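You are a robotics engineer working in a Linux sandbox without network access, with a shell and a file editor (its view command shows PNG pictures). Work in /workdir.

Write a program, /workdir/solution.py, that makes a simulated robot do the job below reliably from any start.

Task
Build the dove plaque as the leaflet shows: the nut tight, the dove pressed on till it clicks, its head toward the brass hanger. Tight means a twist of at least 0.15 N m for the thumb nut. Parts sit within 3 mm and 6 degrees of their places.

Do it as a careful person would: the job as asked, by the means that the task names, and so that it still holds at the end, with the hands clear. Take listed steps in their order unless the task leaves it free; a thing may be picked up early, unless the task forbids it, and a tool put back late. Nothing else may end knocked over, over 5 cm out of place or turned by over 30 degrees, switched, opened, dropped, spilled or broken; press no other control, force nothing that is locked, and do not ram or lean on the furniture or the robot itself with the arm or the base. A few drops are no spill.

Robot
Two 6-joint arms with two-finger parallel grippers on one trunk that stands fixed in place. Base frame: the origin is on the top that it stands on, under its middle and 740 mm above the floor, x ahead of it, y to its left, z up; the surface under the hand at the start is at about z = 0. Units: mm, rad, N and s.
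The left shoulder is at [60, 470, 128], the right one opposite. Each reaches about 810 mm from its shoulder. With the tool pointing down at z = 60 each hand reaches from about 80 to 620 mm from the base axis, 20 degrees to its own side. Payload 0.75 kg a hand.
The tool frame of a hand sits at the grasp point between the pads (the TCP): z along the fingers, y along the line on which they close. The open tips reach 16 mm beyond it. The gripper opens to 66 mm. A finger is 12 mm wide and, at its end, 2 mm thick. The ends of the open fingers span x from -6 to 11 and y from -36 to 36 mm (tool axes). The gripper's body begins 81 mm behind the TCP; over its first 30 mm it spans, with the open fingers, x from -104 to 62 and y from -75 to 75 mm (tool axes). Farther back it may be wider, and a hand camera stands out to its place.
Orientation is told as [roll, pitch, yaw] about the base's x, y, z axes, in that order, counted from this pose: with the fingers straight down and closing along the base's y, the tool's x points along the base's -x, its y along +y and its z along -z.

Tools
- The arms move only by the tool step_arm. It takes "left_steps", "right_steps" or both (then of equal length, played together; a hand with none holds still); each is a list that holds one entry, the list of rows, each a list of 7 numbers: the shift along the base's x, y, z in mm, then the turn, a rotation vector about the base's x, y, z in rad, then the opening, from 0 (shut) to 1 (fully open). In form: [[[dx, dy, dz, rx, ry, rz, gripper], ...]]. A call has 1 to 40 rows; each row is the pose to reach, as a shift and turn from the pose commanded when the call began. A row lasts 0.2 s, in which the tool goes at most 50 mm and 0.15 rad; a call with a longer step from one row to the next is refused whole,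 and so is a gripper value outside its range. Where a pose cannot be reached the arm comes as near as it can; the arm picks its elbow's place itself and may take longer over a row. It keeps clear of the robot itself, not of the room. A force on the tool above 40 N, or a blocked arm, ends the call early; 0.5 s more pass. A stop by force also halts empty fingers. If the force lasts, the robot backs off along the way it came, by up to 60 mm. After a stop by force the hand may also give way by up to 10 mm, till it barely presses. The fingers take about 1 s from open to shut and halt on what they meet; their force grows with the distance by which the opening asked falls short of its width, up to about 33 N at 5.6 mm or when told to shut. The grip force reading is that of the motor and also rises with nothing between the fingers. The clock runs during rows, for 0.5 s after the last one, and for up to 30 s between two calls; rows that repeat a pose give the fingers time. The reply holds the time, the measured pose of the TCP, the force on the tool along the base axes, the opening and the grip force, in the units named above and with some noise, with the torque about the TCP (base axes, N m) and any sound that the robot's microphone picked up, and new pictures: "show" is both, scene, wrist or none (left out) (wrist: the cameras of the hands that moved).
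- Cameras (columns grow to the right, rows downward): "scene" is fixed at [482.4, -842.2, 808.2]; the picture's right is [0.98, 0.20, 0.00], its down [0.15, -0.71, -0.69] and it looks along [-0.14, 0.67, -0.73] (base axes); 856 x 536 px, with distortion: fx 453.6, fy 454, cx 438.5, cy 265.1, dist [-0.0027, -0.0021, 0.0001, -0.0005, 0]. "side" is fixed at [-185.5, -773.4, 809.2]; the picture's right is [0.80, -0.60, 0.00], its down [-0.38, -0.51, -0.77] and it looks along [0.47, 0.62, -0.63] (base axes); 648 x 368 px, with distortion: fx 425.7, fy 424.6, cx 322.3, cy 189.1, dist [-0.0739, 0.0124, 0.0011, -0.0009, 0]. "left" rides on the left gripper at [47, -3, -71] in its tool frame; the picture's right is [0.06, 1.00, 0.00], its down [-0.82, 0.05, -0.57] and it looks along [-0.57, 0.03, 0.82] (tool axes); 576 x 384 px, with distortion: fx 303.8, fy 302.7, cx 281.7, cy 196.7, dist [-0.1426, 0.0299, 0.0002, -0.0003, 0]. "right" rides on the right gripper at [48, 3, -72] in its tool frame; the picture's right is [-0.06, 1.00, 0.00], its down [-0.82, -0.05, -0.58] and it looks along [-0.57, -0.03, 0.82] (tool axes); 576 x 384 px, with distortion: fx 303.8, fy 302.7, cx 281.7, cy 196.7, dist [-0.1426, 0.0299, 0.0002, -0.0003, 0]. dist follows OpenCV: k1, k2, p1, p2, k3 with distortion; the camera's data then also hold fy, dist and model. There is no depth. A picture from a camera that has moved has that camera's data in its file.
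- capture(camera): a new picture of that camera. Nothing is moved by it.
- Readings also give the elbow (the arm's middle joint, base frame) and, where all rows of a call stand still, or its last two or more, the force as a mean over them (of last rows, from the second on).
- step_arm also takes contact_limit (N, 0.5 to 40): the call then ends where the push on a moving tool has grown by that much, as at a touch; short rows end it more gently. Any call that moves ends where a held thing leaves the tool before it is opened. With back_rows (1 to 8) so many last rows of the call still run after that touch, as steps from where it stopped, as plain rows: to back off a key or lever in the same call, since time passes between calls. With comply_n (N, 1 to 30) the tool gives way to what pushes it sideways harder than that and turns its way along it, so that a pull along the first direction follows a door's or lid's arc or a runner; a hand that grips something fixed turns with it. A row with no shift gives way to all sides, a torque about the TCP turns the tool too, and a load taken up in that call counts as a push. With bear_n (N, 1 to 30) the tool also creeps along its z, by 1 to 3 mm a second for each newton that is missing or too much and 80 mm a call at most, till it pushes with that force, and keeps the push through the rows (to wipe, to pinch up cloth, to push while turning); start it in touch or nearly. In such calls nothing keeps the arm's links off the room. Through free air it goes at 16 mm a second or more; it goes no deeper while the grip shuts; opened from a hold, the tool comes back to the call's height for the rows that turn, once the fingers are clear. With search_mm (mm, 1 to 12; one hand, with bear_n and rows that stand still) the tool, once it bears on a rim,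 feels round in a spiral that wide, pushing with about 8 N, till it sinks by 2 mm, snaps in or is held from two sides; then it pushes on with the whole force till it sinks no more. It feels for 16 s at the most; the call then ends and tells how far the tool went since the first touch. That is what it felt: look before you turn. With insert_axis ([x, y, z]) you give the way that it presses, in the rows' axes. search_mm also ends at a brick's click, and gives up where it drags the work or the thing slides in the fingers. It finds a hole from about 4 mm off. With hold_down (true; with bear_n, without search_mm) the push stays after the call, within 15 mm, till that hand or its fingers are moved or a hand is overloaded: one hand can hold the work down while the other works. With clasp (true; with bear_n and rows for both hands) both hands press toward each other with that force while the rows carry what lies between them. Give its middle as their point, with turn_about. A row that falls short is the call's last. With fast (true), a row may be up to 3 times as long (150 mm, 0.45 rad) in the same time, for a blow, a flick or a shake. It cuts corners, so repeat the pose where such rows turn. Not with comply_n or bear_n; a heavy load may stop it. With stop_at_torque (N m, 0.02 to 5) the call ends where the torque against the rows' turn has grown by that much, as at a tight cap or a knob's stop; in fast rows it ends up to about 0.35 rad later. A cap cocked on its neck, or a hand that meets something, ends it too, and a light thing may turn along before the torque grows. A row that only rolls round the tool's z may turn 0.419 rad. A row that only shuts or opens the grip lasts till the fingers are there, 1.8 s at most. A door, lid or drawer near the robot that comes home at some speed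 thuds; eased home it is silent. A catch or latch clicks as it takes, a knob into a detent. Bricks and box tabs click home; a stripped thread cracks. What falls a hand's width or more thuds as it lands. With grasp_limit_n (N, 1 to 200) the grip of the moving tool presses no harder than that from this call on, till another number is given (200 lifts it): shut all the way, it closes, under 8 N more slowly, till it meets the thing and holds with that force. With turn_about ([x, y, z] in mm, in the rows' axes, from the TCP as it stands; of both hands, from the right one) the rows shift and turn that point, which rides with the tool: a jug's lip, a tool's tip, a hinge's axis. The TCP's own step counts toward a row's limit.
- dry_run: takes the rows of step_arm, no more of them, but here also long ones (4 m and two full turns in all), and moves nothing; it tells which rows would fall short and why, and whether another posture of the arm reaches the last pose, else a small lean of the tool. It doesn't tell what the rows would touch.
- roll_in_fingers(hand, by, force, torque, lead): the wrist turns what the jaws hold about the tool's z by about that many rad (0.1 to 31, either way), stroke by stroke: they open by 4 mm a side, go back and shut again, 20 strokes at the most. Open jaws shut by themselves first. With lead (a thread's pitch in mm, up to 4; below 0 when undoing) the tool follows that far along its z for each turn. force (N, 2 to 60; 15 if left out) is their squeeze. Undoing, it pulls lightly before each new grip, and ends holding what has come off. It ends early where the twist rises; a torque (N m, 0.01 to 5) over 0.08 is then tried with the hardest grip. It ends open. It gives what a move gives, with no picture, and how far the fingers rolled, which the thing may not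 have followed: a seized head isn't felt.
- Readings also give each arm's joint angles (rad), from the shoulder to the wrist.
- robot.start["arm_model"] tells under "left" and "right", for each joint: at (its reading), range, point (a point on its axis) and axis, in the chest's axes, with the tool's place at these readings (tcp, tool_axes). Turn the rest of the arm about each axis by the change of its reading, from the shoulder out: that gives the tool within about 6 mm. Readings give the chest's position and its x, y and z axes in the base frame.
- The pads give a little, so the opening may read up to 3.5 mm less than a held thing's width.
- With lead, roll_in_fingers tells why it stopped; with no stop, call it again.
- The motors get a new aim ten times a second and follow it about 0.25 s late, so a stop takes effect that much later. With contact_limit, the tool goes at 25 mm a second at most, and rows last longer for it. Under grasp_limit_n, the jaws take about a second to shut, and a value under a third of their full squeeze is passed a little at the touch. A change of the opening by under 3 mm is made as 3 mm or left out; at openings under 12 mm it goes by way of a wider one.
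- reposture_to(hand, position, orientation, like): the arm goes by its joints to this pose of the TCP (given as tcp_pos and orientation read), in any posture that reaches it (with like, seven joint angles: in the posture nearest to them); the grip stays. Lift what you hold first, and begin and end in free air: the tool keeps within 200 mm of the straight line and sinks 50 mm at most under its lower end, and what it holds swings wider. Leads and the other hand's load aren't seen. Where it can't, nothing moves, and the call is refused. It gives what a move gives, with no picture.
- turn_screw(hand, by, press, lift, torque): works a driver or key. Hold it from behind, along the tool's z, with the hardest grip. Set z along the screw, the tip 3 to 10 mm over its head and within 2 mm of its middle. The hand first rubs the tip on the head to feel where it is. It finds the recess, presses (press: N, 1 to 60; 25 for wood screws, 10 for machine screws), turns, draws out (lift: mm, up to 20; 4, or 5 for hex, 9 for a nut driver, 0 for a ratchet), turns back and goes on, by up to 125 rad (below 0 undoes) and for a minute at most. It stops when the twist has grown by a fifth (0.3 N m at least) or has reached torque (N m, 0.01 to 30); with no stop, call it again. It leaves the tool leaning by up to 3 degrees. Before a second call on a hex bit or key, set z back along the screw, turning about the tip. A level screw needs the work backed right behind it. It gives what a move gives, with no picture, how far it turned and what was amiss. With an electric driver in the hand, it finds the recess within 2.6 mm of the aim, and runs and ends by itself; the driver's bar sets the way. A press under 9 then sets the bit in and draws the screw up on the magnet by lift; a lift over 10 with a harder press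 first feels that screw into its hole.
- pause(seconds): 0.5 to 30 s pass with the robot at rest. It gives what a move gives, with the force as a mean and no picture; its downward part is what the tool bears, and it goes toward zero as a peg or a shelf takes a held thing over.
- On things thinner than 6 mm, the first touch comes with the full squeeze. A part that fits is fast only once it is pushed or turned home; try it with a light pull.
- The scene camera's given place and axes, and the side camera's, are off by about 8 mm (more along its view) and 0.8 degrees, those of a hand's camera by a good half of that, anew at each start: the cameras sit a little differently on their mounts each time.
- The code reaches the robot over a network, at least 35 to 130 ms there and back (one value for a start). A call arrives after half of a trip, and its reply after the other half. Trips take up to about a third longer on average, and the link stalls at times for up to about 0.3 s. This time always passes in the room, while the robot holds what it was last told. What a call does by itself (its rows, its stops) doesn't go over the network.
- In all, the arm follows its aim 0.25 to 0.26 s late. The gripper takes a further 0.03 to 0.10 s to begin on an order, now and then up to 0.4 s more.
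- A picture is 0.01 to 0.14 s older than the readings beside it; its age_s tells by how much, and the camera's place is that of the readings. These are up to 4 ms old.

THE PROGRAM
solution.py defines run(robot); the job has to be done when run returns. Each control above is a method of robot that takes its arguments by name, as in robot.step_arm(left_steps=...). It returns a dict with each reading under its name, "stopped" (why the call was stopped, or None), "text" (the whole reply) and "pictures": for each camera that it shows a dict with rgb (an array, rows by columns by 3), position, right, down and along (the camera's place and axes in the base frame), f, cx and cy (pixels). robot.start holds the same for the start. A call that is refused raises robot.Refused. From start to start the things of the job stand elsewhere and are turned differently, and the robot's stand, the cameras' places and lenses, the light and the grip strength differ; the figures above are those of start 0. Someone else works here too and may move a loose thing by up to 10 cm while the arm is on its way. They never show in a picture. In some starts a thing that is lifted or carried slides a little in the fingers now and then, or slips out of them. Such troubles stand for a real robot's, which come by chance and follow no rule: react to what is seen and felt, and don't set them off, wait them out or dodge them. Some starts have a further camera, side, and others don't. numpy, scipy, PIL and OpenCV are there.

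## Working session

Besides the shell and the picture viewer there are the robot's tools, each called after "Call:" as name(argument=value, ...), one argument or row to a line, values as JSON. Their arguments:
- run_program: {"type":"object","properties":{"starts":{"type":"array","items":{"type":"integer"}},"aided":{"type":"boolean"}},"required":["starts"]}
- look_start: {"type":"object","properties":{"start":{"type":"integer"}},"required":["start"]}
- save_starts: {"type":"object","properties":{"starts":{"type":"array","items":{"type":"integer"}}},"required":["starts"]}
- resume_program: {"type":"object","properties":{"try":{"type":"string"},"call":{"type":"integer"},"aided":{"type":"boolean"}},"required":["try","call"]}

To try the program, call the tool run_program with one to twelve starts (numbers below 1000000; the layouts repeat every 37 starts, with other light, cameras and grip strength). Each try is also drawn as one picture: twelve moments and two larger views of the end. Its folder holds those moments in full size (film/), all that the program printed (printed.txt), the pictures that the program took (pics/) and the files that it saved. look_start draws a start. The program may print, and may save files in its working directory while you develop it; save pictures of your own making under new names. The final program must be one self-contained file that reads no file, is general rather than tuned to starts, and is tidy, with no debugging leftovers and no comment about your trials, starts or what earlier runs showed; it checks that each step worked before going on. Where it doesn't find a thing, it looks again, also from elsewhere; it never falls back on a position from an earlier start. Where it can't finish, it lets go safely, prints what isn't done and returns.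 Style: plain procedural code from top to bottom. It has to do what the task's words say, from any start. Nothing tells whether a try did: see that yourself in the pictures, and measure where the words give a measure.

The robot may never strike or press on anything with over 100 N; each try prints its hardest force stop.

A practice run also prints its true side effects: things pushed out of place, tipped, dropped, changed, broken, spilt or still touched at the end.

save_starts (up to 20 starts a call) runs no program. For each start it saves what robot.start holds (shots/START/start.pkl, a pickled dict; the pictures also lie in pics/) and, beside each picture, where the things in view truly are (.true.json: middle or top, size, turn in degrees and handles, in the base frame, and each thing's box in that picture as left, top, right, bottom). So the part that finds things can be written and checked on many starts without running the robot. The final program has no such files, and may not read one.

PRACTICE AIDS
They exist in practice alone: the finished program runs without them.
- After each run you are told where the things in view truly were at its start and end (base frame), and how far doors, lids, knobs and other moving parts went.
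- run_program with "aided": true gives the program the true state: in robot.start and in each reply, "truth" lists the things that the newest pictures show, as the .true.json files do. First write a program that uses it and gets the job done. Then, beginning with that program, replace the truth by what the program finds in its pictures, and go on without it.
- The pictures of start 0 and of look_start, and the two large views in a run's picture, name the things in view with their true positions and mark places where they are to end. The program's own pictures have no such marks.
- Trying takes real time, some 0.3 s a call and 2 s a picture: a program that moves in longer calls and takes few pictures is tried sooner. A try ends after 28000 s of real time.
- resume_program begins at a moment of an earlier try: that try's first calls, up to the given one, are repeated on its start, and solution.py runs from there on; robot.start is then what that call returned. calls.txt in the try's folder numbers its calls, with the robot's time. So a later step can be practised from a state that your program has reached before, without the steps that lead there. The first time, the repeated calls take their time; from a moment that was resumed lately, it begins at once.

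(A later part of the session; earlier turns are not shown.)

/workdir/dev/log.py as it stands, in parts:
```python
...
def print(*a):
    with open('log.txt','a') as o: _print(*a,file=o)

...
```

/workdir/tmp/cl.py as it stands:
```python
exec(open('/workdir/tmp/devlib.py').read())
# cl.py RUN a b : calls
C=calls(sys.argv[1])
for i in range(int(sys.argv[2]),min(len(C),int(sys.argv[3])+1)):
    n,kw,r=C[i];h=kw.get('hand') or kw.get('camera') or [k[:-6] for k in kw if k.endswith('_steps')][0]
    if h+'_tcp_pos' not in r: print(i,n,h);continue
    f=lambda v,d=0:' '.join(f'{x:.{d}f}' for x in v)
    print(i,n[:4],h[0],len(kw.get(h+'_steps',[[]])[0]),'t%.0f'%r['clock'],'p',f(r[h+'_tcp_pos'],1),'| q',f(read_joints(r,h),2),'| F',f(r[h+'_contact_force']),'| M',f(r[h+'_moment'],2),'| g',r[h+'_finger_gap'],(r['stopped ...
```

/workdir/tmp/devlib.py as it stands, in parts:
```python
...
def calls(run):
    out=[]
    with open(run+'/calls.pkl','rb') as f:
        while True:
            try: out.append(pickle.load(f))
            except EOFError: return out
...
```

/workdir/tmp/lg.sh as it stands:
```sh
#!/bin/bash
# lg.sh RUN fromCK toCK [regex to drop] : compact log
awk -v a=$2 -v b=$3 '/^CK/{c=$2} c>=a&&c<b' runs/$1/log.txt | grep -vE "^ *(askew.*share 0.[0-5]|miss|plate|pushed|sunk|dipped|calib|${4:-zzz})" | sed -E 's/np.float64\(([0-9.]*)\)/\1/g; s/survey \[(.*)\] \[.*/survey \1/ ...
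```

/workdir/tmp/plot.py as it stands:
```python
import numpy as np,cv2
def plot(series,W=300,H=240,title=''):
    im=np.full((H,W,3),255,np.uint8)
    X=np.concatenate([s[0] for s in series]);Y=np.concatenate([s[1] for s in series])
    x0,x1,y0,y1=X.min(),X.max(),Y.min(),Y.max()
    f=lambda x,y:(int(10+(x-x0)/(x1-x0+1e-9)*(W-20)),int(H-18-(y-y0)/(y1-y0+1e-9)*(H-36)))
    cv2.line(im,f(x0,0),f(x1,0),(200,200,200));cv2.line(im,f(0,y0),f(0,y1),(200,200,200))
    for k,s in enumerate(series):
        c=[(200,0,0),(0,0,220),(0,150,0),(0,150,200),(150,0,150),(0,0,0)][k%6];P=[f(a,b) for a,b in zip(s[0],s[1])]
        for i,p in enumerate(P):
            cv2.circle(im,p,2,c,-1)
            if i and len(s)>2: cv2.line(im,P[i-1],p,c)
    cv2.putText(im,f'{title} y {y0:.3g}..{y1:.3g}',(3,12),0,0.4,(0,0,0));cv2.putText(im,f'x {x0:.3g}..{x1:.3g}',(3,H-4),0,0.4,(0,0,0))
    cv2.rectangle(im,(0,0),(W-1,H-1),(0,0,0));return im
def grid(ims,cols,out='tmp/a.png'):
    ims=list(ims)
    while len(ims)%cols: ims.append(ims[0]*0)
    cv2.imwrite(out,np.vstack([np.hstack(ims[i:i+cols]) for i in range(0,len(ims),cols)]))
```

```bash
cd /workdir; tmp/lg.sh 055_start120 430 700 'see|held|home|fingers|gap|down|SLOT' | head -60; echo; python3 - <<'E'
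exec(open('/workdir/tmp/devlib.py').read())
for i,(n,kw,r) in enumerate(calls('runs/055_start77')):
    if r.get('stopped'): print(i,r['stopped'][:150])
E
tmp/lg.sh 055_start77 640 720 'see|held|home|fingers|gap|down|SLOT' | head -30
```

```text
CK 433 5 t 932
take long left [21 305 -0.16 0.05 0.03 0.41] [8.04 -4.57 -5.77 -0.29 -0.5 0.07] call 435
 askew long 114 0.76 n 141 tilt 0.02 toned 0.99 [66 324 4.75] TRUE long z 6.0 tilt 0 r 357
 aside long [107 275 0. 0. 0. -0.36]
 [call 447 step_arm STOPPED: stopped in row 3 (left hand): the held thing left the tool; the commanded pose is now the measured one]
MISHAP the left arm was stopped: stopped in row 3 (left hand): the held thing left the tool; the commanded pose is now the measured one call 447
CK 447 5 t 957
survey disc.94 shor.93 nut.92 shor.91 dove.9 shor.9 shor.88] [535 77 0. 0. 0. 0.22
 askew short 130 0.81 n 283 tilt 0.02 toned 0.96 [147 -186 5.45] TRUE short z 6.0 tilt 0 r 211
 askew short 131 0.81 n 285 tilt 0.02 toned 0.96 [147 -186 5.38] TRUE short z 6.0 tilt 0 r 211
 askew short 132 0.81 n 289 tilt 0.02 toned 0.96 [147 -186 5.6] TRUE short z 6.0 tilt 0 r 211
 askew long 135 0.86 n 18 tilt 1.56 toned 0.29 [119 5.99 30] TRUE long z 15 tilt 0 r 86
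 askew long 141 0.93 n 25 tilt 1.54 toned 0.69 [139 24 9.63] TRUE long z 15 tilt 0 r 86
 askew short 139 0.69 n 110 tilt 0.07 toned 0.93 [75 228 23] TRUE short z 6.0 tilt 0 r 288
 askew short 140 0.83 n 43 tilt 1.55 toned 0.02 [154 40 29] TRUE long z 15 tilt 0 r 86
 askew long 141 0.93 n 25 tilt 1.54 toned 0.69 [139 24 9.63] TRUE long z 15 tilt 0 r 86
CK 510 5 t 1124
take short left [98 201 20 -0.09 0.01 2.29] [0. 0. 0. 0. 0. 0.] call 510
 askew short 145 0.61 n 133 tilt 0.08 toned 0.97 [70 241 5.86] TRUE short z 6.0 tilt 0 r 288
 askew short 145 0.67 n 144 tilt 0.09 toned 0.98 [70 241 5.96] TRUE short z 6.0 tilt 0 r 288
 askew short 146 0.65 n 139 tilt 0.09 toned 0.98 [70 241 6.05] TRUE short z 6.0 tilt 0 r 288
 askew short 146 0.60 n 30 tilt 1.55 toned 0.90 [67 248 8.87] TRUE short z 6.0 tilt 0 r 288
MISHAP the short lies otherwise than was thought call 514
CK 514 5 t 1138
CK 523 5 t 1161
MISHAP a long is missing call 523
CK 523 5 t 1161
survey shor.93 disc.93 nut.92 dove.91 shor.91 shor.89 shor.88] [534 79 0. 0. 0. 0.21
 askew short 165 0.73 n 244 tilt 0.00 toned 0.96 [147 -186 6.41] TRUE short z 6.0 tilt 0 r 211
 askew short 166 0.72 n 245 tilt 0.01 toned 0.96 [147 -186 6.41] TRUE short z 6.0 tilt 0 r 211
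 askew short 167 0.73 n 245 tilt 0.01 toned 0.95 [147 -186 6.4] TRUE short z 6.0 tilt 0 r 211
 askew long 168 0.99 n 246 tilt 0.01 toned 0.96 [64 333 5.39] TRUE long z 6.0 tilt 0 r 368
 askew short 168 0.68 n 251 tilt 0.10 toned 0.99 [69 242 7.54] TRUE short z 6.0 tilt 0 r 288
 askew short 169 0.68 n 251 tilt 0.10 toned 0.99 [69 242 7.54] TRUE short z 6.0 tilt 0 r 288
 askew short 170 0.68 n 251 tilt 0.10 toned 0.99 [69 242 7.55] TRUE short z 6.0 tilt 0 r 288
 askew short 168 0.68 n 251 tilt 0.10 toned 0.99 [69 242 7.54] TRUE short z 6.0 tilt 0 r 288
 askew short 169 0.68 n 251 tilt 0.10 toned 0.99 [69 242 7.54] TRUE short z 6.0 tilt 0 r 288
 askew short 170 0.68 n 251 tilt 0.10 toned 0.99 [69 242 7.55] TRUE short z 6.0 tilt 0 r 288
CK 566 5 t 1262
CK 575 5 t 1293
take long left [17 317 -0.24 0.01 0.01 0.33] [9.13 -5.16 -1.39 -0.24 -0.67 -0.67] call 577
MISHAP the fingers did not shut on the long call 585
CK 585 5 t 1318
survey nut.94 dove.93 disc.92 shor.91 shor.9 shor.89 shor.88 shor.88] [535 77 0. 0. 0. 0.22
 askew long 196 0.85 n 319 tilt 0.07 toned 0.94 [73 327 5.44] TRUE long z 6.0 tilt 0 r 359
 askew short 197 0.64 n 240 tilt 0.13 toned 0.94 [70 243 7.7] TRUE short z 6.0 tilt 0 r 288
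 askew short 197 0.60 n 56 tilt 1.56 toned 0.84 [72 243 11] TRUE short z 6.0 tilt 0 r 288
 askew short 198 0.62 n 235 tilt 0.13 toned 0.94 [70 243 7.93] TRUE short z 6.0 tilt 0 r 288
 askew short 197 0.64 n 240 tilt 0.13 toned 0.94 [70 243 7.7] TRUE short z 6.0 tilt 0 r 288
 askew short 197 0.60 n 56 tilt 1.56 toned 0.84 [72 243 11] TRUE short z 6.0 tilt 0 r 288
 askew short 198 0.62 n 235 tilt 0.13 toned 0.94 [70 243 7.93] TRUE short z 6.0 tilt 0 r 288
 askew short 198 0.90 n 28 tilt 1.56 toned 0.20 [167 429 28] TRUE long z 6.0 tilt 0 r 359
CK 636 5 t 1420
CK 645 5 t 1455
take long left [38 293 -0.4 0.07 0.03 0.78] [10 -1.12 -1.39 -0.05 -0.7 -0.13] call 648
 aside long [107 275 0. 0. 0. -0.36]
 [call 657 step_arm STOPPED: stopped in row 20 (left hand): the held thing left the tool; the commanded pose is now the measured one]
MISHAP the left arm was stopped: stopped in row 20 (left hand): the held thing left the tool; the commanded pose is now the measured one call 657
CK 657 5 t 1483
survey disc.94 nut.93 shor.93 dove.91 shor.9 shor.9 shor.88 shor.8] [535 77 0. 0. 0. 0.21

315 stopped in row 5 (right hand): the held thing left the tool; the commanded pose is now the measured one
956 stopped in row 7 (right hand): the torque grew by the amount asked; the commanded pose is now the measured one
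991 stopped in row 3 (right hand): the torque grew by the amount asked; the commanded pose is now the measured one
1053 stopped in row 1 (left hand): the force on the tool passed its limit at 40 N (the readings are from after the stop); the commanded pose is now the mea
CK 645 11 t 1243
 shove -5
MISHAP the short cannot be reached call 674
CK 674 11 t 1261
survey nut.95 disc.92 dove.83 shor.83] [517 55 0. 0. 0. 0.21
CK 702 11 t 1296
CK 711 11 t 1323
take short right [175 -327 0.08 0. -0. -1.89] [6. 0. 0. -0. -0. -3.14] call 713
 aside short [186 -305 0. 0. 0. -0.]
```

```bash
cd /workdir; cat src/50_arms.py
```

```text
# ---------------------------------------------------------------- moving the arms
# A joint trails its command, by its load and by its friction. An arm's record keeps how far
# each command leads at present (lead) and which way each joint went last (ways).

BLOCKED = 13.0


def true_tool(arm, joints):
    """Where the tool truly is at these readings."""
    return arm.stand @ tool_pose(arm.hand, joints + arm.errors)


def aim(arm, tool):
    """The readings at which the tool truly has this pose."""
    return wrap(joint_angles(arm.hand, inv(arm.stand) @ tool) - arm.errors)


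def reach_of(arm, frame):
    return norm(frame[:2, 3] - SHOULDER[arm.hand][:2])


def trail(arm, joints, ways):
    """By how much the commands have to lead for the joints to get to these readings, going these ways."""
    reach = reach_of(arm, tool_pose(arm.hand, joints)) / 1000
    return (np.array([0, -51 * reach, -7, 0, 0, 0]) + ways * np.array([3, 3 + 35 * reach, 5, 2, 4, 2])) / 1000


def take_readings(arm, reply):
    arm.reply = reply
    arm.joints = read_joints(reply, arm.hand)
    arm.tool = true_tool(arm, arm.joints)
    arm.gap = reply[arm.hand + "_finger_gap"]
    arm.heard += str(reply.get("heard", ""))


def row_count(arm, here, there, step):
    """In how many rows the joints get from here to there if the tool goes at most that far in each."""
    tools = [tool_pose(arm.hand, joints) for joints in np.linspace(here, there, 7)]
    strides = np.array([six(inv(a) @ b) for a, b in zip(tools, tools[1:])])
    return int(6 * max(norm(strides[:, :3], axis=1).max() / step, norm(strides[:, 3:], axis=1).max() / 0.14)) + 1


def as_rows(arm, commands):
    base = tool_pose(arm.hand, arm.joints + arm.lead)
    tools = [tool_pose(arm.hand, joints) for joints in commands]
    rows = [np.r_[tool[:3, 3] - base[:3, 3], six(tool @ inv(base))[3:], arm.grip].tolist() for tool in tools]
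    return {arm.hand + "_steps": [rows]}


def note_stop(arm):
    """After a stop the command rests where the arm has come to rest."""
    arm.ways = np.zeros(6)
    arm.lead = trail(arm, arm.joints, arm.ways)


def send(arm, commands):
    """Plays joint commands, each as one row or as few as will do."""
    path = []
    for here, there in zip([arm.joints + arm.lead] + commands, commands):
        path += list(np.linspace(here, there, row_count(arm, here, there, 46) + 1)[1:])
    for first in range(0, len(path), 40):
        part = path[first:first + 40]
        take_readings(arm, arm.robot.step_arm(**as_rows(arm, part)))
        if arm.reply["stopped"]:
            note_stop(arm)
            raise Mishap(f"the {arm.hand} arm was stopped: {arm.reply['stopped']}")
        arm.lead = part[-1] - arm.joints
        if "out of reach" in arm.reply["text"]:
            arm.lead = trail(arm, arm.joints, arm.ways)
            print("  SHORT", arm.robot.calls, arm.reply["text"].split("out of reach")[1].split(chr(10))[0][-90:])  # DEV


def move_joints(arm, stations, step=42.0):
    """Goes through a list of readings. After a long way, where the joints have got to tells their lead anew."""
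    start, commands = arm.joints, []
    surplus = np.clip(arm.lead - trail(arm, start, arm.ways), -0.008, 0.008)
    for here, there in zip([start] + stations, stations):
        ways = np.where(abs(there - here) > 0.002, np.sign(there - here), arm.ways)
        leg = np.linspace(here, there, row_count(arm, here, there, step) + 1)
        for joints in leg[1:] if ways[1] == arm.ways[1] else leg:
            commands.append(joints + trail(arm, joints, ways) + surplus * np.exp(-3 * abs(joints - start).max()))
        arm.ways = ways
    send(arm, commands + commands[-1:])
    if abs(arm.joints - start).max() > 0.4:
        usual = trail(arm, arm.joints, arm.ways)
        arm.lead = usual + np.clip(0.7 * (arm.lead - usual), -0.015, 0.015)


def move(arm, *tools, step=42.0):
    move_joints(arm, [aim(arm, tool) for tool in tools], step)


def settle(arm, joints):
    """Brings all joints but the shoulder finely to readings close by, with a dying wiggle that frees them of friction."""
    joints = np.r_[joints[0], arm.joints[1], joints[2:]]
    arm.ways = np.zeros(6)
    usual = trail(arm, joints, arm.ways)
    swing = np.array([10, 0, -22, 10, 22, 10]) / 1000 * min(1, reach_of(arm, arm.tool) / 300)
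    send(arm, [joints + usual + swing * size for size in (-0.5, 0.9, -0.82, 0.74, -0.66, 0.58, -0.5, 0.42, -0.34, 0, 0)])
    arm.lead += (usual - arm.lead) * (0.5, 0, 0.5, 0.5, 0.5, 0.5)


def hover(arm, tool, height):
    """Settles the arm about so high above a pose that the shoulder alone can then take it to."""
    joints = aim(arm, tool)
    above = joints - (0, height / reach_of(arm, tool), 0, 0, 0, 0)
    for _ in range(3):
        spare = (above[1] - arm.joints[1]) * reach_of(arm, tool)
        if not -4 < spare < 7 or abs(above - arm.joints).max() > 0.06:
            move_joints(arm, [above], step=20)
    settle(arm, joints)


def sink(arm, depth, elbow=0.0, wags=()):
    """Lets the shoulder alone, which keeps the other joints as they are, take the command so much lower.

    The elbow may bend by some angle on the way, and the wrist roll through a list of angles.
    """
    ways = np.r_[arm.ways[0], np.sign(depth), arm.ways[2:]]
    start = arm.joints + arm.lead + trail(arm, arm.joints, ways) - trail(arm, arm.joints, arm.ways)
    end = start + (0, depth / reach_of(arm, arm.tool), elbow, 0, 0, 0)
    path = np.linspace(start, end, max(int(abs(depth) / 5) + 2, len(wags)))
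    path[:len(wags), 5] += wags
    arm.ways = ways
    send(arm, list(path))


def bearing_down(arm):
    return arm.reply[arm.hand + "_contact_force"][2]


def lower(arm, depth, nudges):
    """Sinks the tool so far unless it is blocked, with at most so many nudges more where it falls short.

    Tells how much of the way is left.
    """
    goal = arm.tool[2, 3] - depth
    if depth > 10:
        sink(arm, depth - 6)
    if arm.tool[2, 3] > goal + 0.5 and bearing_down(arm) < BLOCKED:
        sink(arm, min(arm.tool[2, 3] - goal, 10))
    for _ in range(nudges):
        if arm.tool[2, 3] > goal + 0.8 and bearing_down(arm) < BLOCKED:
            sink(arm, 0.0035 * reach_of(arm, arm.tool))
    return arm.tool[2, 3] - goal


def turn_wrist(arm, turns):
    """Lets the wrist alone turn the command through these rotation vectors in tool axes."""
    wrist = tool_pose(arm.hand, arm.joints + arm.lead) @ pose((0, 0, -HAND_LENGTH))
    send(arm, [joint_angles(arm.hand, wrist @ pose(turn=turn) @ pose((0, 0, HAND_LENGTH))) for turn in turns])


def set_grip(arm, gap):
    arm.grip = min(1.0, gap / 66)
    send(arm, [arm.joints + arm.lead])


def make_shot(arm, picture):
    """A picture from the arm's camera with all that is known about it."""
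    return Record(picture=picture, rgb=picture["rgb"].astype(np.float32), arm=arm, joints=arm.joints, gap=arm.gap,
                  camera=arm.tool @ arm.mount, fingers=finger_mask(picture, arm.mount, arm.gap), maps=None)


def look(arm):
    return make_shot(arm, arm.robot.capture(camera=arm.hand)["pictures"][arm.hand])


def new_arm(robot, hand):
    picture = robot.start["pictures"][hand]
    arm = Record(robot=robot, hand=hand, errors=np.zeros(6), stand=np.eye(4), ways=np.zeros(6), grip=1.0, held=None,
                 heard="")
    take_readings(arm, robot.start)
    arm.lead = trail(arm, arm.joints, arm.ways)
    arm.mount = inv(tool_pose(hand, arm.joints)) @ camera_axes(picture)
    arm.mount = find_mount(make_shot(arm, picture), arm.mount)
    return arm
```

```bash
cd /workdir; cat src/90_centre.py; tmp/lg.sh 055_start77 1000 2000 'see|fingers|gap|down|SLOT' | tail -22; python3 tmp/cl.py runs/055_start77 1043 1056 | cut -c1-200
```

```text
# ---------------------------------------------------------------- the disc, the nut and the dove

DISC_SEAT = PLATE_TOP + RAY_HEIGHT
NUT_SEAT = DISC_SEAT + DISC_HEIGHT
THREAD_TOP, DOVE_SEAT = 44.8, 52.8
STROKE = 10 * np.pi / 6
TIGHT, WRIST_FRICTION = 0.15, 0.05
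JOINT_STIFFNESS = 280e3


def take_upright(arms, table, kind, suits=lambda arm, grasp: True):
    """Takes the one thing of its kind with an upright hand, after laying it nearer if only a leaning hand reaches it."""
    things = [thing for thing in table.loose if thing.kind == kind]
    if not things:
        raise Lost(f"the {kind} is missing")
    for _ in range(3):
        arm = take(arms, table, things[0], lambda arm, grasp: tilt_of(grasp) > 0.1 or suits(arm, grasp))
        if tilt_of(arm.hold) < 0.1:
            return arm, things[0]
        put_aside(arm, table)
    raise Mishap(f"the {kind} cannot be taken upright")


def facing(arm, table):
    """The yaw on the plate of a round held thing at which the wrist is not rolled."""
    return heading(arm, table.plate[:3, 3]) - yaw_of(table.plate) + yaw_of(DOWN @ arm.hold)


def over_bolt(arm, table, entry, aside):
    """Lines the held thing up over the bolt, after a look past it from so far aside; gives the plate's pose."""
    for _ in range(3):
        planned = table.plate
        view = max((planned @ entry @ inv(arm.hold) @ pose((0, side * aside, 0)) for side in (1, -1)),
                   key=lambda tool: (can_take(arm, table, tool), tool[0, 3] - 3 * reach_of(arm, tool)))
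        travel(arm, table, view, above=16)
        hover(arm, view, 12)
        plate = see_both(arm, table)
        if not can_take(arm, table, plate @ entry @ inv(arm.hold)) or tilt_of(arm.hold) > 0.15:
            break
        if apart(plate, planned) < 12:
            line_up(arm, plate @ entry, (0.4, 0.4))
            return plate
    raise Mishap(f"the {arm.held.kind} cannot be put on as it is held")


def onto_bolt(arm, entry):
    """Lowers the held thing over the bolt's end, feeling round for its hole in wider and wider circles if it lands beside that."""
    lower(arm, held_from(arm, entry)[2] + 5, 1)
    for size in np.arange(0.007, 0.04, 0.005):
        print("  onto" if held_from(arm, entry)[2] < -3.5 else "  poked", held_from(arm, entry) * K6, bearing_down(arm))  # DEV
        if held_from(arm, entry)[2] < -3.5:
            return
        turn_wrist(arm, [(size * np.sin(angle), size * np.cos(angle), 0) for angle in np.arange(0, 7.5, 0.5)] + [(0, 0, 0)])
    ease(arm)
    raise Mishap(f"the {arm.held.kind} did not go onto the bolt")


def see_on_bolt(shot, table, kind, seat):
    """Measures how a thing sits on the bolt; gives its pose on the plate, or None if it is not there."""
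    below = Record(plate=table.plate, fitted=[thing for thing in table.fitted if thing.kind != kind])
    plate = watch_plate(shot, below, [(MODELS[kind], table.plate @ seat)])
    table.plate = below.plate
    fit = fit_part([shot], plate_scene(below, plate), kind, plate @ seat,
                   leash([0.5, 0.5, 5, 0.01, 0.01, 0.1]), (10, 6, 3, 1.5))
    print("  ON BOLT", kind, shot.n, "share %.2f" % fit.share, six(inv(plate) @ fit.frame) * K6, truth_of(kind))  # DEV
    return inv(plate) @ fit.frame if fit.share > 0.55 and apart(fit.frame, plate) < 2.5 else None


def slip_on(arms, table, kind, height, aside):
    """Slips the disc or the nut down the bolt till it rests at that height."""
    arm, thing = take_upright(arms, table, kind)
    seat = flat(0, 0, facing(arm, table), height)
    plate = over_bolt(arm, table, levelled(seat, BOLT_TOP), aside)
    onto_bolt(arm, plate @ levelled(seat, BOLT_TOP))
    move_joints(arm, line(arm, arm.joints, (0, 0, 3 - held_from(arm, plate @ seat)[2])), step=5)
    lower(arm, held_from(arm, plate @ seat)[2] - 0.5, 1)
    let_go(arm)
    seen = see_on_bolt(look_down(arm), table, kind, seat)
    if seen is None:
        raise Lost(f"the {kind} is not on the bolt")
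    if kind == "disc" and seen[2, 3] > height + 2.7:
        thing.frame = table.plate @ seen
        raise Mishap("the disc does not lie down on the rays")
    note_fitted(table, thing, seen)


def roll(arm, angle, pace=0.4, **options):
    """Turns the wrist alone by so much in each row; tells whether the torque ended that."""
    command = arm.joints + arm.lead
    path = [command + (0, 0, 0, 0, 0, part) for part in np.linspace(0, angle, int(abs(angle) / pace) + 2)[1:]]
    take_readings(arm, arm.robot.step_arm(**as_rows(arm, path), **options))
    arm.lead = path[-1] - arm.joints
    if arm.reply["stopped"]:
        note_stop(arm)
    return bool(arm.reply["stopped"])


def ease(arm):
    """Takes the command back to where the joints are, so that the hand neither presses nor springs when it opens."""
    arm.ways = np.zeros(6)
    rest = arm.joints + trail(arm, arm.joints, arm.ways)
    send(arm, list(np.linspace(arm.joints + arm.lead, rest, 6)[1:]) + [rest])


def press(arm, force):
    """Adds about so much to the downward push, by winding up the shoulder and the elbow, each for its lever."""
    elbow_lever = FOREARM * np.sin(arm.joints[1] + arm.joints[2])
    sink(arm, force * reach_of(arm, arm.tool) ** 2 / JOINT_STIFFNESS, force * elbow_lever / JOINT_STIFFNESS)


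def twist(arm):
    """The mean of some readings of the torque with which the wrist turns clockwise."""
    axis = tool_pose(arm.hand, arm.joints)[:3, 2]
    return -np.mean([arm.robot.pause(seconds=0.5)[arm.hand + "_moment"] @ axis for _ in range(5)])


def grip_nut(arm, table, nut):
    """Measures how high the nut sits and shuts the fingers on it, the wrist rolled back and in line with the bolt."""
    def grasp(plate):
        turn = heading(arm, plate[:3, 3]) - yaw_of(plate) + STROKE / 2
        return plate @ flat(0, 0, turn, max(NUT_SEAT + 5.5, nut.seat[2, 3] + 4)) @ DOWN @ pose((-0.8, 0, -FINGERTIPS[2]))

    arm.grip = GRIPS["nut"].opening / 66
    travel(arm, table, grasp(table.plate), above=45)
    shot = look(arm)
    for thing in (nut, table.fitted[-2]):
        seen = see_on_bolt(shot, table, thing.kind, thing.seat)
        if seen is None:
            raise Mishap(f"the {thing.kind} was not made out on the bolt")
        thing.seat = pose((0, 0, seen[2, 3])) if thing is nut else seen
    reach_down(arm, grasp(watch_plate(shot, table)))
    set_grip(arm, 0)
    if abs(arm.gap - GRIPS["nut"].width + 0.5) > 3:
        raise Mishap("the fingers did not shut on the nut")


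def holds_twist(arm):
    """Turns on in small steps as long as the nut resists; tells whether it then takes well over the twist asked."""
    for step in range(14):
        roll(arm, 0.035)
        torque = twist(arm) - WRIST_FRICTION
        print("  twist %.3f" % torque, arm.reply[arm.hand + "_contact_force"][2])  # DEV
        if torque > 1.6 * TIGHT:
            return True
        if step > 1 and torque < 0.6 * TIGHT:
            break
    return False


def tighten_nut(arms, table):
    """Screws the nut down stroke by stroke, pressing on it so that the plate does not turn along."""
    nut = table.fitted[-1]
    arm = busy_arm(arms, table)
    for _ in range(14):
        grip_nut(arm, table, nut)
        press(arm, 9)
        table.tight = nut.seat[2, 3] < NUT_SEAT + 2.2 and holds_twist(arm) and carry(arm.tool, FINGERTIPS)[2] > NUT_SEAT + 1
        if not table.tight:
            roll(arm, STROKE / 2 - arm.joints[5], 0.2, stop_at_torque=TIGHT)
        print("  tips %.1f" % carry(arm.tool, FINGERTIPS)[2], arm.reply[arm.hand + "_contact_force"][2])  # DEV
        ease(arm)
        let_go(arm)
        if table.tight:
            return
    raise Mishap("the nut does not get tight")


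def find_hanger(arm, table):
    """Looks behind which white slot the hanger is, and counts the plate's yaw from there."""
    shares = np.zeros(6)
    for roll_angle in (0, 1.57, -1.57, 2.9):
        shot = view_plate(arm, table, roll_angle, 0)
        for k in range(6):
            fit = fit_part([shot], plate_scene(table), "hanger", flat(0, 0, 2 * k * SLOT_ANGLE),
                           leash([1, 1, 0.1, 0.001, 0.001, 0.01]), (3, 1.5))
            shares[k] = max(shares[k], fit.share * (fit.count > 30))
        print("  hanger", shot.n, shares)  # DEV
        if shares.max() > max(0.6, np.sort(shares)[-2] + 0.25):
            turn = flat(0, 0, 2 * shares.argmax() * SLOT_ANGLE)
            table.plate = table.plate @ turn
            for thing in table.fitted:
                thing.seat = inv(turn) @ thing.seat
            return
    raise Mishap("the hanger was not made out")


def has_clicked(arm):
    return "snap" in arm.heard or "click" in arm.heard


def press_home(arm, table):
    """Presses the held dove on, harder and harder, till it clicks; where no click is heard, a light pull tells if it is fast."""
    for _ in range(10):
        if not has_clicked(arm) and bearing_down(arm) < 30:
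            press(arm, 4)
            print("  press", arm.reply[arm.hand + "_contact_force"], "%.1f" % held_from(arm, table.plate)[2], arm.heard)  # DEV
    if not has_clicked(arm):
        ease(arm)
        sink(arm, -10)
        if held_from(arm, see_both(arm, table))[2] > DOVE_SEAT + 2.5:
            raise Mishap("the dove did not click")
        lower(arm, held_from(arm, table.plate)[2] - DOVE_SEAT, 1)


def fit_dove(arms, table):
    """Presses the dove onto the bolt's end with its head toward the hanger."""
    find_hanger(busy_arm(arms, table), table)
    entry = pose((0, 0, BOLT_TOP))
    arm, dove = take_upright(arms, table, "dove", lambda arm, grasp: can_take(arm, table, table.plate @ entry @ grasp, 0.05))
    plate = over_bolt(arm, table, entry, 0)
    arm.heard = ""
    try:
        onto_bolt(arm, plate @ entry)
        if abs(held_from(arm, see_both(arm, table))[5]) > 0.05:
            turn_wrist(arm, [(0, 0, held_from(arm, table.plate)[5])])
        press_home(arm, table)
    except Mishap:
        if not has_clicked(arm):
            raise
    note_fitted(table, dove, pose((0, 0, DOVE_SEAT)))
    arm.held = None
    ease(arm)
    let_go(arm)
    seen = see_on_bolt(look_down(arm), table, "dove", dove.seat)
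    if seen is None or abs(yaw_of(seen)) > 0.09 or abs(seen[2, 3] - DOVE_SEAT) > 3:
        raise Unfinished("the dove has clicked, but it was not seen to sit straight")


CK 1013 14 t 1895
 hanger 206 [0. 0. 0. 0. 0. 0.]
 hanger 207 [0.81 0. 0. 0. 0. 0.]
take dove left [92 301 0.08 -0. -0. -1.02] [0. 0. 0. 0. 0. 0.] call 1020
 askew dove 208 0.84 n 361 tilt 0.01 toned 0.96 [95 301 6.4] TRUE woode z 9.0 tilt 0 r 332
 held 210 0.60 0.60 n 84 [-0.65 0.29 0.03 5.52 6.53 -11] 21
 poked [0.75 -0.76 0.16 -0.81 0.34 -0.37] 10
 poked [0.9 -0.92 0.06 0.36 2.6 -3.23] 7.3
 poked [1.01 -1.04 0.13 -0.87 5.22 3.88] 14
 onto [0.12 -0.46 -6.8 11 7.33 1.] 2.9
 held 211 0.64 0.64 n 86 [-0. 0.14 0.03 0.2 11 4.4] 21
 press [-5.8, 14, 3.9] 53 
 press [-0.5, 3.3, 10] 52 
 press [-2.6, 6.7, 11] 52 
 press [-2.9, 7.9, 13] 52 
 [call 1053 step_arm STOPPED: stopped in row 1 (left hand): the force on the tool passed its limit at 40 N (the readings are from after the stop); the commanded pose is n
 ON BOLT dove 212 0.79 [-0.09 -0. 53 -1.41 0.65 -1.36] TRUE z [52, 71] tilt 0 plateyaw -2 rel [-0.72 0.13 -0.]
The plaque is built.
1043 step l 3 t1960 p 214.1 -18.1 87.8 | q -1.23 0.55 1.24 -0.09 1.30 -1.19 | F -4 11 6 | M 0.07 -0.04 -0.02 | g 21.7 
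1044 step l 2 t1960 p 214.1 -18.2 87.8 | q -1.23 0.55 1.24 -0.09 1.30 -1.19 | F -2 5 10 | M 0.47 0.09 -0.06 | g 21.7 
1045 step l 16 t1964 p 214.3 -18.4 87.7 | q -1.23 0.56 1.23 -0.09 1.30 -1.19 | F -4 13 7 | M -0.09 -0.18 0.01 | g 21.7 
1046 step l 16 t1968 p 214.5 -18.5 87.8 | q -1.23 0.56 1.23 -0.09 1.30 -1.19 | F 1 -5 15 | M 0.50 0.20 0.01 | g 21.7 
1047 step l 16 t1972 p 213.6 -18.2 80.7 | q -1.23 0.57 1.24 -0.09 1.30 -1.19 | F -3 8 3 | M -0.22 0.04 -0.03 | g 21.7 
1048 capture left
1049 step l 2 t1977 p 213.6 -18.2 80.3 | q -1.23 0.57 1.23 -0.09 1.30 -1.19 | F -6 14 4 | M -0.31 -0.22 0.04 | g 21.7 
1050 step l 2 t1978 p 213.6 -18.4 79.9 | q -1.23 0.57 1.23 -0.09 1.30 -1.19 | F -0 3 11 | M -0.17 -0.14 -0.03 | g 21.7 
1051 step l 2 t1979 p 213.5 -18.3 79.6 | q -1.23 0.57 1.23 -0.09 1.30 -1.19 | F -3 7 12 | M -0.37 -0.09 -0.04 | g 21.7 
1052 step l 2 t1980 p 213.5 -18.1 79.4 | q -1.23 0.57 1.23 -0.09 1.30 -1.19 | F -3 8 14 | M -0.30 -0.12 0.02 | g 21.7 
1053 step l 2 t1980 p 213.5 -17.7 78.6 | q -1.23 0.57 1.23 -0.09 1.30 -1.19 | F -1 3 1 | M -0.13 -0.18 0.01 | g 21.7 stopped in row 1 (left hand): the force on the tool passed i
1054 step l 6 t1982 p 213.5 -17.7 78.7 | q -1.23 0.57 1.23 -0.09 1.30 -1.19 | F -1 4 2 | M -0.21 -0.15 0.00 | g 21.7 
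1055 step l 1 t1983 p 213.8 -17.4 79.4 | q -1.23 0.57 1.24 -0.09 1.30 -1.19 | F -0 4 4 | M -0.20 -0.15 -0.01 | g 31.2 
1056 step l 5 t1985 p 212.5 -16.1 104.1 | q -1.23 0.55 1.18 -0.09 1.38 -1.20 | F -1 3 -8 | M -0.28 -0.04 0.03 | g 31.5 
```

```bash
cd /workdir; tmp/lg.sh 055_start120 433 447 'askew' ; python3 tmp/cl.py runs/055_start120 441 447 | cut -c1-200; tmp/lg.sh 055_start120 575 585 'askew'; tmp/lg.sh 055_start120 645 657 'askew'; python3 tmp/cl.py runs/055_start120 652 657 | cut -c1-200;  tmp/lg.sh 055_start120 657 800 'askew|SLOT|held' | head -30; tmp/lg.sh 055_start120 980 1010 'askew|SLOT|held'
```

```text
CK 433 5 t 932
take long left [21 305 -0.16 0.05 0.03 0.41] [8.04 -4.57 -5.77 -0.29 -0.5 0.07] call 435
 see long 114 0.66 n 67 [0.29 -0.16 -0.13 -0.28 0.3 0.06]
 fingers [14, 13]
 down [1.84 3.52 -0.26] reach 153 5.6
 gap 18 [1.84 3.73 -0.26]
 aside long [107 275 0. 0. 0. -0.36]
 [call 447 step_arm STOPPED: stopped in row 3 (left hand): the held thing left the tool; the commanded pose is now the measured one]
MISHAP the left arm was stopped: stopped in row 3 (left hand): the held thing left the tool; the commanded pose is now the measured one call 447
441 step l 13 t948 p 59.9 316.4 101.4 | q -1.83 -0.22 2.36 0.20 1.52 -2.20 | F -2 -10 -1 | M 0.23 -0.01 0.07 | g 27.5 
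442 step l 4 t949 p 59.5 314.2 42.3 | q -1.84 -0.06 2.45 0.21 1.27 -2.25 | F -0 -2 7 | M 0.34 -0.04 0.09 | g 27.5 
443 step l 11 t952 p 58.6 315.1 41.8 | q -1.84 -0.06 2.45 0.21 1.27 -2.25 | F 2 2 -4 | M -0.36 0.12 -0.15 | g 27.5 
444 step l 5 t953 p 60.0 315.6 29.6 | q -1.83 -0.03 2.47 0.21 1.22 -2.26 | F -1 -1 6 | M 0.34 -0.07 0.13 | g 27.5 
445 step l 3 t954 p 61.5 319.9 22.3 | q -1.83 0.02 2.47 0.21 1.22 -2.26 | F 0 1 6 | M 0.23 -0.07 0.04 | g 27.5 
446 step l 1 t955 p 61.5 320.1 22.3 | q -1.83 0.02 2.47 0.21 1.22 -2.26 | F 0 1 6 | M -0.19 0.10 -0.02 | g 18.2 
447 step l 14 t957 p 59.7 320.7 90.2 | q -1.83 -0.17 2.37 0.19 1.51 -2.20 | F -1 0 -0 | M -0.06 -0.03 -0.01 | g 0.0 stopped in row 3 (left hand): the held thing left the tool; 
CK 575 5 t 1293
take long left [17 317 -0.24 0.01 0.01 0.33] [9.13 -5.16 -1.39 -0.24 -0.67 -0.67] call 577
 see long 175 0.95 n 74 [0.47 -0.2 -0.42 -0.19 0.92 12]
 fingers [23, 27]
 down [0.83 3.78 0.56] reach 144 6.2
 gap 26 [3.24 1.34 0.28]
MISHAP the fingers did not shut on the long call 585
CK 645 5 t 1455
take long left [38 293 -0.4 0.07 0.03 0.78] [10 -1.12 -1.39 -0.05 -0.7 -0.13] call 648
 see long 203 0.81 n 65 [-1.93 -0.03 0.42 -0.49 -1.07 -2.59]
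 fingers [11, 19]
 down [0.05 3.78 0.26] reach 155 6.0
 gap 18 [1.15 3.34 -0.22]
 aside long [107 275 0. 0. 0. -0.36]
 [call 657 step_arm STOPPED: stopped in row 20 (left hand): the held thing left the tool; the commanded pose is now the measured one]
MISHAP the left arm was stopped: stopped in row 20 (left hand): the held thing left the tool; the commanded pose is now the measured one call 657
652 step l 3 t1472 p 67.3 312.4 36.9 | q -1.79 0.07 2.38 0.21 1.35 -2.78 | F -2 -2 6 | M 0.31 -0.03 0.08 | g 30.1 
653 step l 11 t1475 p 68.0 312.7 36.1 | q -1.79 0.07 2.38 0.21 1.35 -2.78 | F -1 -4 2 | M 0.15 -0.07 -0.01 | g 30.1 
654 step l 5 t1477 p 67.5 314.8 22.2 | q -1.79 0.12 2.40 0.22 1.30 -2.79 | F 0 -2 6 | M 0.34 -0.07 0.09 | g 30.1 
655 step l 2 t1478 p 68.0 318.4 17.7 | q -1.79 0.14 2.40 0.22 1.29 -2.79 | F 1 -2 6 | M 0.24 -0.04 0.06 | g 30.1 
656 step l 1 t1479 p 69.1 318.0 17.2 | q -1.80 0.15 2.40 0.23 1.29 -2.79 | F 1 -0 4 | M 0.27 -0.16 -0.03 | g 18.6 
657 step l 20 t1484 p 143.6 261.3 37.7 | q -1.80 -0.23 2.75 1.06 0.83 -2.24 | F 2 1 1 | M -0.04 0.23 0.00 | g 0.0 stopped in row 20 (left hand): the held thing left the tool;
CK 657 5 t 1483
survey disc.94 nut.93 shor.93 dove.91 shor.9 shor.9 shor.88 shor.8] [535 77 0. 0. 0. 0.21
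CK 700 5 t 1567
CK 709 5 t 1594
take long left [134 273 1.02 -0.02 0.02 -0.46] [0. 0. 0. 0. 0. 0.] call 709
 see long 228 0.98 n 128 [-0.68 0.18 -0.56 0.06 1.31 -1.6]
 fingers [17, 17]
 down [-0.22 4.1 -0.09] reach 248 6.5
 gap 17 [-0.13 4.2 -0.8]
 slot 11 reach 556
 seen [0.68 0.55 6.21 7.88 -4.47 6.95] TRUE long z 22 tilt 0 r 88
 home [-2.35 -0.48 9.38 9.55 165 24] TRUE long z 17 tilt 10 r 85
 seen [1.2 0.53 -0.87 5.26 8.44 8.06] TRUE long z 15 tilt 2 r 87
 home [0.47 0.59 0.34 9.97 31 -0.58] TRUE long z 15 tilt 3 r 87
CK 767 6 t 1701
CK 776 6 t 1722
take short left [92 215 4.01 -0.01 0.15 2.29] [0. 0. 0. 0. 0. 0.] call 776
 see short 241 0.72 n 81 [-1.11 -0.49 0.72 -0.02 -1.31 15]
 fingers [16, 12]
 down [-0.64 2.17 0.13] reach 228 2.4
 gap 15 [-0.64 2.37 -0.17]
 slot 8 reach 544
 seen [0.41 0.06 1.83 -4.09 9.32 10] TRUE short z 15 tilt 0 r 72
 home [-0.16 -0.22 1.71 -1.09 12 0.43] TRUE short z 15 tilt 0 r 72
CK 981 12 t 2100
CK 990 12 t 2126
take disc right [636 -302 0.69 -0. -0. 0.01] [2.47 0.22 -1.02 -0.03 -0.15 -0.39] call 990
 see disc 282 0.94 n 244 [1.35 0.93 -0.05 0.29 1.03 8.4]
 fingers [28, 28]
 down [-0.53 -0.63 -3.95] reach 602 -1.5
 gap 36 [0.18 0.04 -3.85]
 aside disc [544 -309 0. 0. 0. 0.32]
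 [call 1002 step_arm STOPPED: stopped in row 11 (right hand): the held thing left the tool; the commanded pose is now the measured one]
MISHAP the right arm was stopped: stopped in row 11 (right hand): the held thing left the tool; the commanded pose is now the measured one call 1002
CK 1002 12 t 2164
survey disc.95 dove.93 nut.92] [535 78 0. 0. 0. 0.22
```

```bash
cd /workdir; cat src/10_head.py src/60_room.py; python3 - <<'E'
exec(open('/workdir/tmp/devlib.py').read())
import collections
C=collections.Counter()
for r in glob.glob('runs/045*')+glob.glob('runs/055*'):
    for i,(n,kw,x) in enumerate(calls(r)):
        if x.get('heard'): C[str(x['heard'])[:80]]+=1
print(C)
E
```

```text
"""Builds the dove plaque: long rays, short rays, clamp disc, thumb nut, dove.

The arms' readings are some millimetres and degrees off, while the dovetails have half a
millimetre of play. So every part is measured with the hand cameras, by fitting a model of
its edges, and each move is reckoned from what the camera of the moving hand sees.
Units are mm, rad and N. A pose is a 4 x 4 matrix.
"""
import cv2
import numpy as np
from scipy.ndimage import gaussian_filter1d
from scipy.optimize import least_squares
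from scipy.spatial.transform import Rotation

HANDS = ("left", "right")
inv = np.linalg.inv
norm = np.linalg.norm


class Record:
    """Some values kept together by name."""

    def __init__(self, **values):
        self.__dict__.update(values)


class Mishap(Exception):
    """A step has not worked and is to be tried again."""


class Lost(Mishap):
    """A thing has to be looked for before the step is tried again."""


class Unfinished(Exception):
    """The job cannot be taken any further."""


# ---------------------------------------------------------------- poses

def pose(position=(0, 0, 0), turn=(0, 0, 0)):
    """The pose with this position and this rotation vector."""
    result = np.eye(4)
    result[:3, :3] = cv2.Rodrigues(np.array(turn, float))[0]
    result[:3, 3] = position
    return result


def flat(x, y, yaw, z=0.0):
    return pose((x, y, z), (0, 0, yaw))


def six(frame):
    """A pose as its position and rotation vector in one array."""
    return np.r_[frame[:3, 3], Rotation.from_matrix(frame[:3, :3]).as_rotvec()]


def from_six(values):
    return pose(values[:3], values[3:6])


def carry(frame, points):
    return np.asarray(points, float) @ frame[:3, :3].T + frame[:3, 3]


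def yaw_of(frame):
    return np.arctan2(frame[1, 0], frame[0, 0])


def tilt_of(frame):
    return np.arccos(np.clip(abs(frame[2, 2]), 0, 1))


def levelled(frame, z=0.0):
    return flat(frame[0, 3], frame[1, 3], yaw_of(frame), z)


def shifted(frame, shift):
    return pose(shift) @ frame


def raised(frame, height):
    return shifted(frame, (0, 0, height))


def wrap(angle):
    return (angle + np.pi) % (2 * np.pi) - np.pi


def apart(first, second):
    """The level distance between two poses."""
    return norm(first[:2, 3] - second[:2, 3])


# ---------------------------------------------------------------- where an arm can go
# Between two places an arm rises, draws in to a ring round its own foot, where nothing tall
# stands, swings round there and reaches out again.

TRAVEL_HEIGHT = 105.0
RING = 250.0
POLE_RADIUS, POLE_FOOT_RADIUS = 33.0, 52.0
# What the robot stands on, as circles (x, y, radius): the pole's foot, and each arm's foot with the box behind it.
ROBOT_FEET = np.array([(0, 0, POLE_FOOT_RADIUS), (60, 470, 100), (-60, 470, 80), (60, -470, 100), (-60, -470, 80)])
LEAFLET_SLOPE, LEAFLET_HEIGHT, LEAFLET_TO_WALL = np.radians(30), 275.0, 200.0
# The hand as balls in tool axes, each as (x, y, z, radius).
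HAND_BALLS = np.array([(3, 0, 0, 24), (0, 22, -45, 27), (0, -22, -45, 27), (0, 45, -100, 32), (0, -45, -100, 32),
                       (38, 0, -85, 27), (-40, 0, -110, 35), (-78, 0, -100, 29), (-78, 0, -130, 30),
                       (0, 0, -150, 48), (0, 0, -200, 40)], float)


def inward(arm):
    """The way round, 1 or -1, in which the arm swings from straight ahead toward the middle."""
    return -np.sign(SHOULDER[arm.hand][1])


def heading(arm, place):
    """The direction from the arm's shoulder to a place."""
    way = place[:2] - SHOULDER[arm.hand][:2]
    return np.arctan2(way[1], way[0])


def polar(arm, bearing, reach, z):
    """The pose at this bearing and reach from the arm's shoulder, its x pointing outward."""
    return flat(*SHOULDER[arm.hand][:2], bearing) @ pose((reach, 0, z))


def outward(arm, frame):
    """The level direction away from the arm's shoulder at a pose."""
    return polar(arm, heading(arm, frame[:3, 3]), 0, 0)[:3, 0]


def leaflet_gap(table, points):
    """How far points are from the leaflet and from the wall behind it."""
    if table.leaflet is None:
        return np.full(len(points), np.inf)
    x, y, z = carry(inv(table.leaflet), points).T
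    front = z * np.sin(LEAFLET_SLOPE) - x * np.cos(LEAFLET_SLOPE)
    return np.minimum(np.max([front, abs(y) - table.leaflet_width / 2, z - LEAFLET_HEIGHT], axis=0), LEAFLET_TO_WALL - x)


def can_take(arm, table, tool, spare=0.0):
    """Whether the joints can give the tool this pose, clear of the trunk's pole, the leaflet and the wall."""
    joints = aim(arm, tool)
    if (joints < JOINT_LOW + spare).any() or (joints > JOINT_HIGH - spare).any():
        return False
    centres, radii = carry(tool, HAND_BALLS[:, :3]), HAND_BALLS[:, 3] + 100 * spare
    pole_gap = norm(centres[:, :2], axis=1) - np.where(centres[:, 2] < 60, POLE_FOOT_RADIUS, POLE_RADIUS)
    forearm = np.linspace(SHOULDER[arm.hand][:2], centres[-1, :2], 30)
    wrist = carry(inv(polar(arm, heading(arm, tool[:3, 3]), 0, 0)), centres[-1])
    return bool((np.minimum(pole_gap, leaflet_gap(table, centres)) > radii).all()
                and norm(forearm, axis=1).min() > POLE_RADIUS + 35 and wrist[0] > 80)


def line(arm, joints, shift):
    """The readings along a straight shift of the tool from where it is at these readings, drawn in where that is too far."""
    start, count = true_tool(arm, joints), int(norm(shift) / 60) + 1
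    stations = []
    for share in np.arange(1, count + 1) / count:
        tool = shifted(start, np.multiply(shift, share))
        while aim(arm, tool)[2] < JOINT_LOW[2]:
            tool = shifted(tool, -2 * outward(arm, tool))
        stations.append(np.clip(joints + wrap(aim(arm, tool) - joints), JOINT_LOW, JOINT_HIGH))
    return stations


def way_up(arm, joints):
    rise = TRAVEL_HEIGHT - true_tool(arm, joints)[2, 3]
    return [joints] + (line(arm, joints, (0, 0, rise)) if rise > 8 else [])


def way_in(arm, joints):
    middle = true_tool(arm, joints) @ pose((0, 0, -100))
    return line(arm, joints, polar(arm, heading(arm, middle[:3, 3]), RING, middle[2, 3])[:3, 3] - middle[:3, 3])


def route(arm, table, joints):
    """The readings along a safe way to these."""
    up, down = way_up(arm, arm.joints), way_up(arm, joints)
    direct = [true_tool(arm, between) for between in np.linspace(up[-1], down[-1], 11)]
    near = apart(direct[0], direct[-1]) < 160 or max(reach_of(arm, tool) for tool in direct) < RING + 40
    if not (near and all(can_take(arm, table, tool) for tool in direct[1:-1])):
        up, down = up + way_in(arm, up[-1]), down + way_in(arm, down[-1])
    return up[1:] + down[::-1]


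def cramp(arm, tool, opening):
    """About how much nearer to the arm's own foot the tips or the roots of the open fingers come than the robot allows."""
    as_read = tool_pose(arm.hand, aim(arm, tool))
    return max(max(0, least - reach_of(arm, as_read @ pose((x, side * opening / 2, z))))
               for x, z, least in ((3, 16, 124), (-12, -49, 156)) for side in (1, -1))


def is_allowed(arm, commands):
    return "fall short" not in arm.robot.dry_run(**as_rows(arm, commands))["text"]


def clears_itself(arm, table, tool, opening):
    """Whether the robot lets the hand, opened so wide, get to a pose close to its own body with a little room to spare."""
    if reach_of(arm, tool) > 210 and norm(tool[:2, 3]) > 170:
        return True
    if abs(arm.gap - opening) > 3:
        set_grip(arm, opening)
    stations = [arm.joints] + route(arm, table, aim(arm, shifted(tool, -5 * outward(arm, tool))))
    return is_allowed(arm, [joints for here, there in zip(stations, stations[1:])
                            for joints in np.linspace(here, there, int(abs(there - here).max()) + 2)[1:]])


def park(arm, table):
    rest = polar(arm, 0.6 * inward(arm), 210, 170) @ DOWN
    if apart(arm.tool, rest) > 30 or arm.tool[2, 3] < TRAVEL_HEIGHT:
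        move_joints(arm, route(arm, table, aim(arm, rest)))


def travel(arm, table, tool, above=0.0):
    """Takes the hand to a pose, or so far above it, after the other hand has left the middle of the table."""
    if abs(arm.other.tool[1, 3]) < 330:
        park(arm.other, table)
    move_joints(arm, route(arm, table, line(arm, aim(arm, tool), (0, 0, above))[-1]))


def view_pose(arm, table, place, distance, roll, lean):
    """A tool pose from which the camera sees a place clear of the fingers, leaning outward about so much."""
    sight = np.array([-0.27, 0.0, 0.96]) * distance + arm.mount[:3, 3]
    for extra in np.arange(0, 0.95, 0.1):
        for way in np.radians([0, 180, 45, -45, 90, -90]):
            tilt = pose(turn=(extra * np.sin(way), -lean - extra * np.cos(way), 0))
            tool = pose(place, (0, 0, heading(arm, place))) @ tilt @ DOWN @ flat(0, 0, roll) @ pose(-sight)
            if tool[2, 3] > 110 and can_take(arm, table, tool, 0.1):
                return tool
    return None


def circles(kind, frame):
    """A footprint on the table, as rows of x, y and radius."""
    along, radii = np.array(FOOTPRINTS[kind], float).T
    return np.c_[frame[:2, 3] + np.outer(along, frame[:2, 0]), radii]


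def gap_between(first, second):
    return (norm(first[:, None, :2] - second[:, :2], axis=2) - first[:, 2:] - second[:, 2]).min()


def in_the_way(things, footprint, gap):
    """The things that come nearer to a footprint than that."""
    return [thing for thing in things if gap_between(footprint, circles(thing.kind, thing.frame)) < gap]


def has_room(table, footprint, gap):
    """Whether a footprint lies on the table top, that far from its edge, the leaflet and the robot's feet."""
    edge = [cv2.pointPolygonTest(table.outline, (float(x), float(y)), True) for x, y, _ in footprint]
    room = np.minimum(edge, leaflet_gap(table, footprint * (1, 1, 0))) - footprint[:, 2]
    return min(room.min(), gap_between(footprint, ROBOT_FEET)) > gap


Counter({'snap': 23})
```

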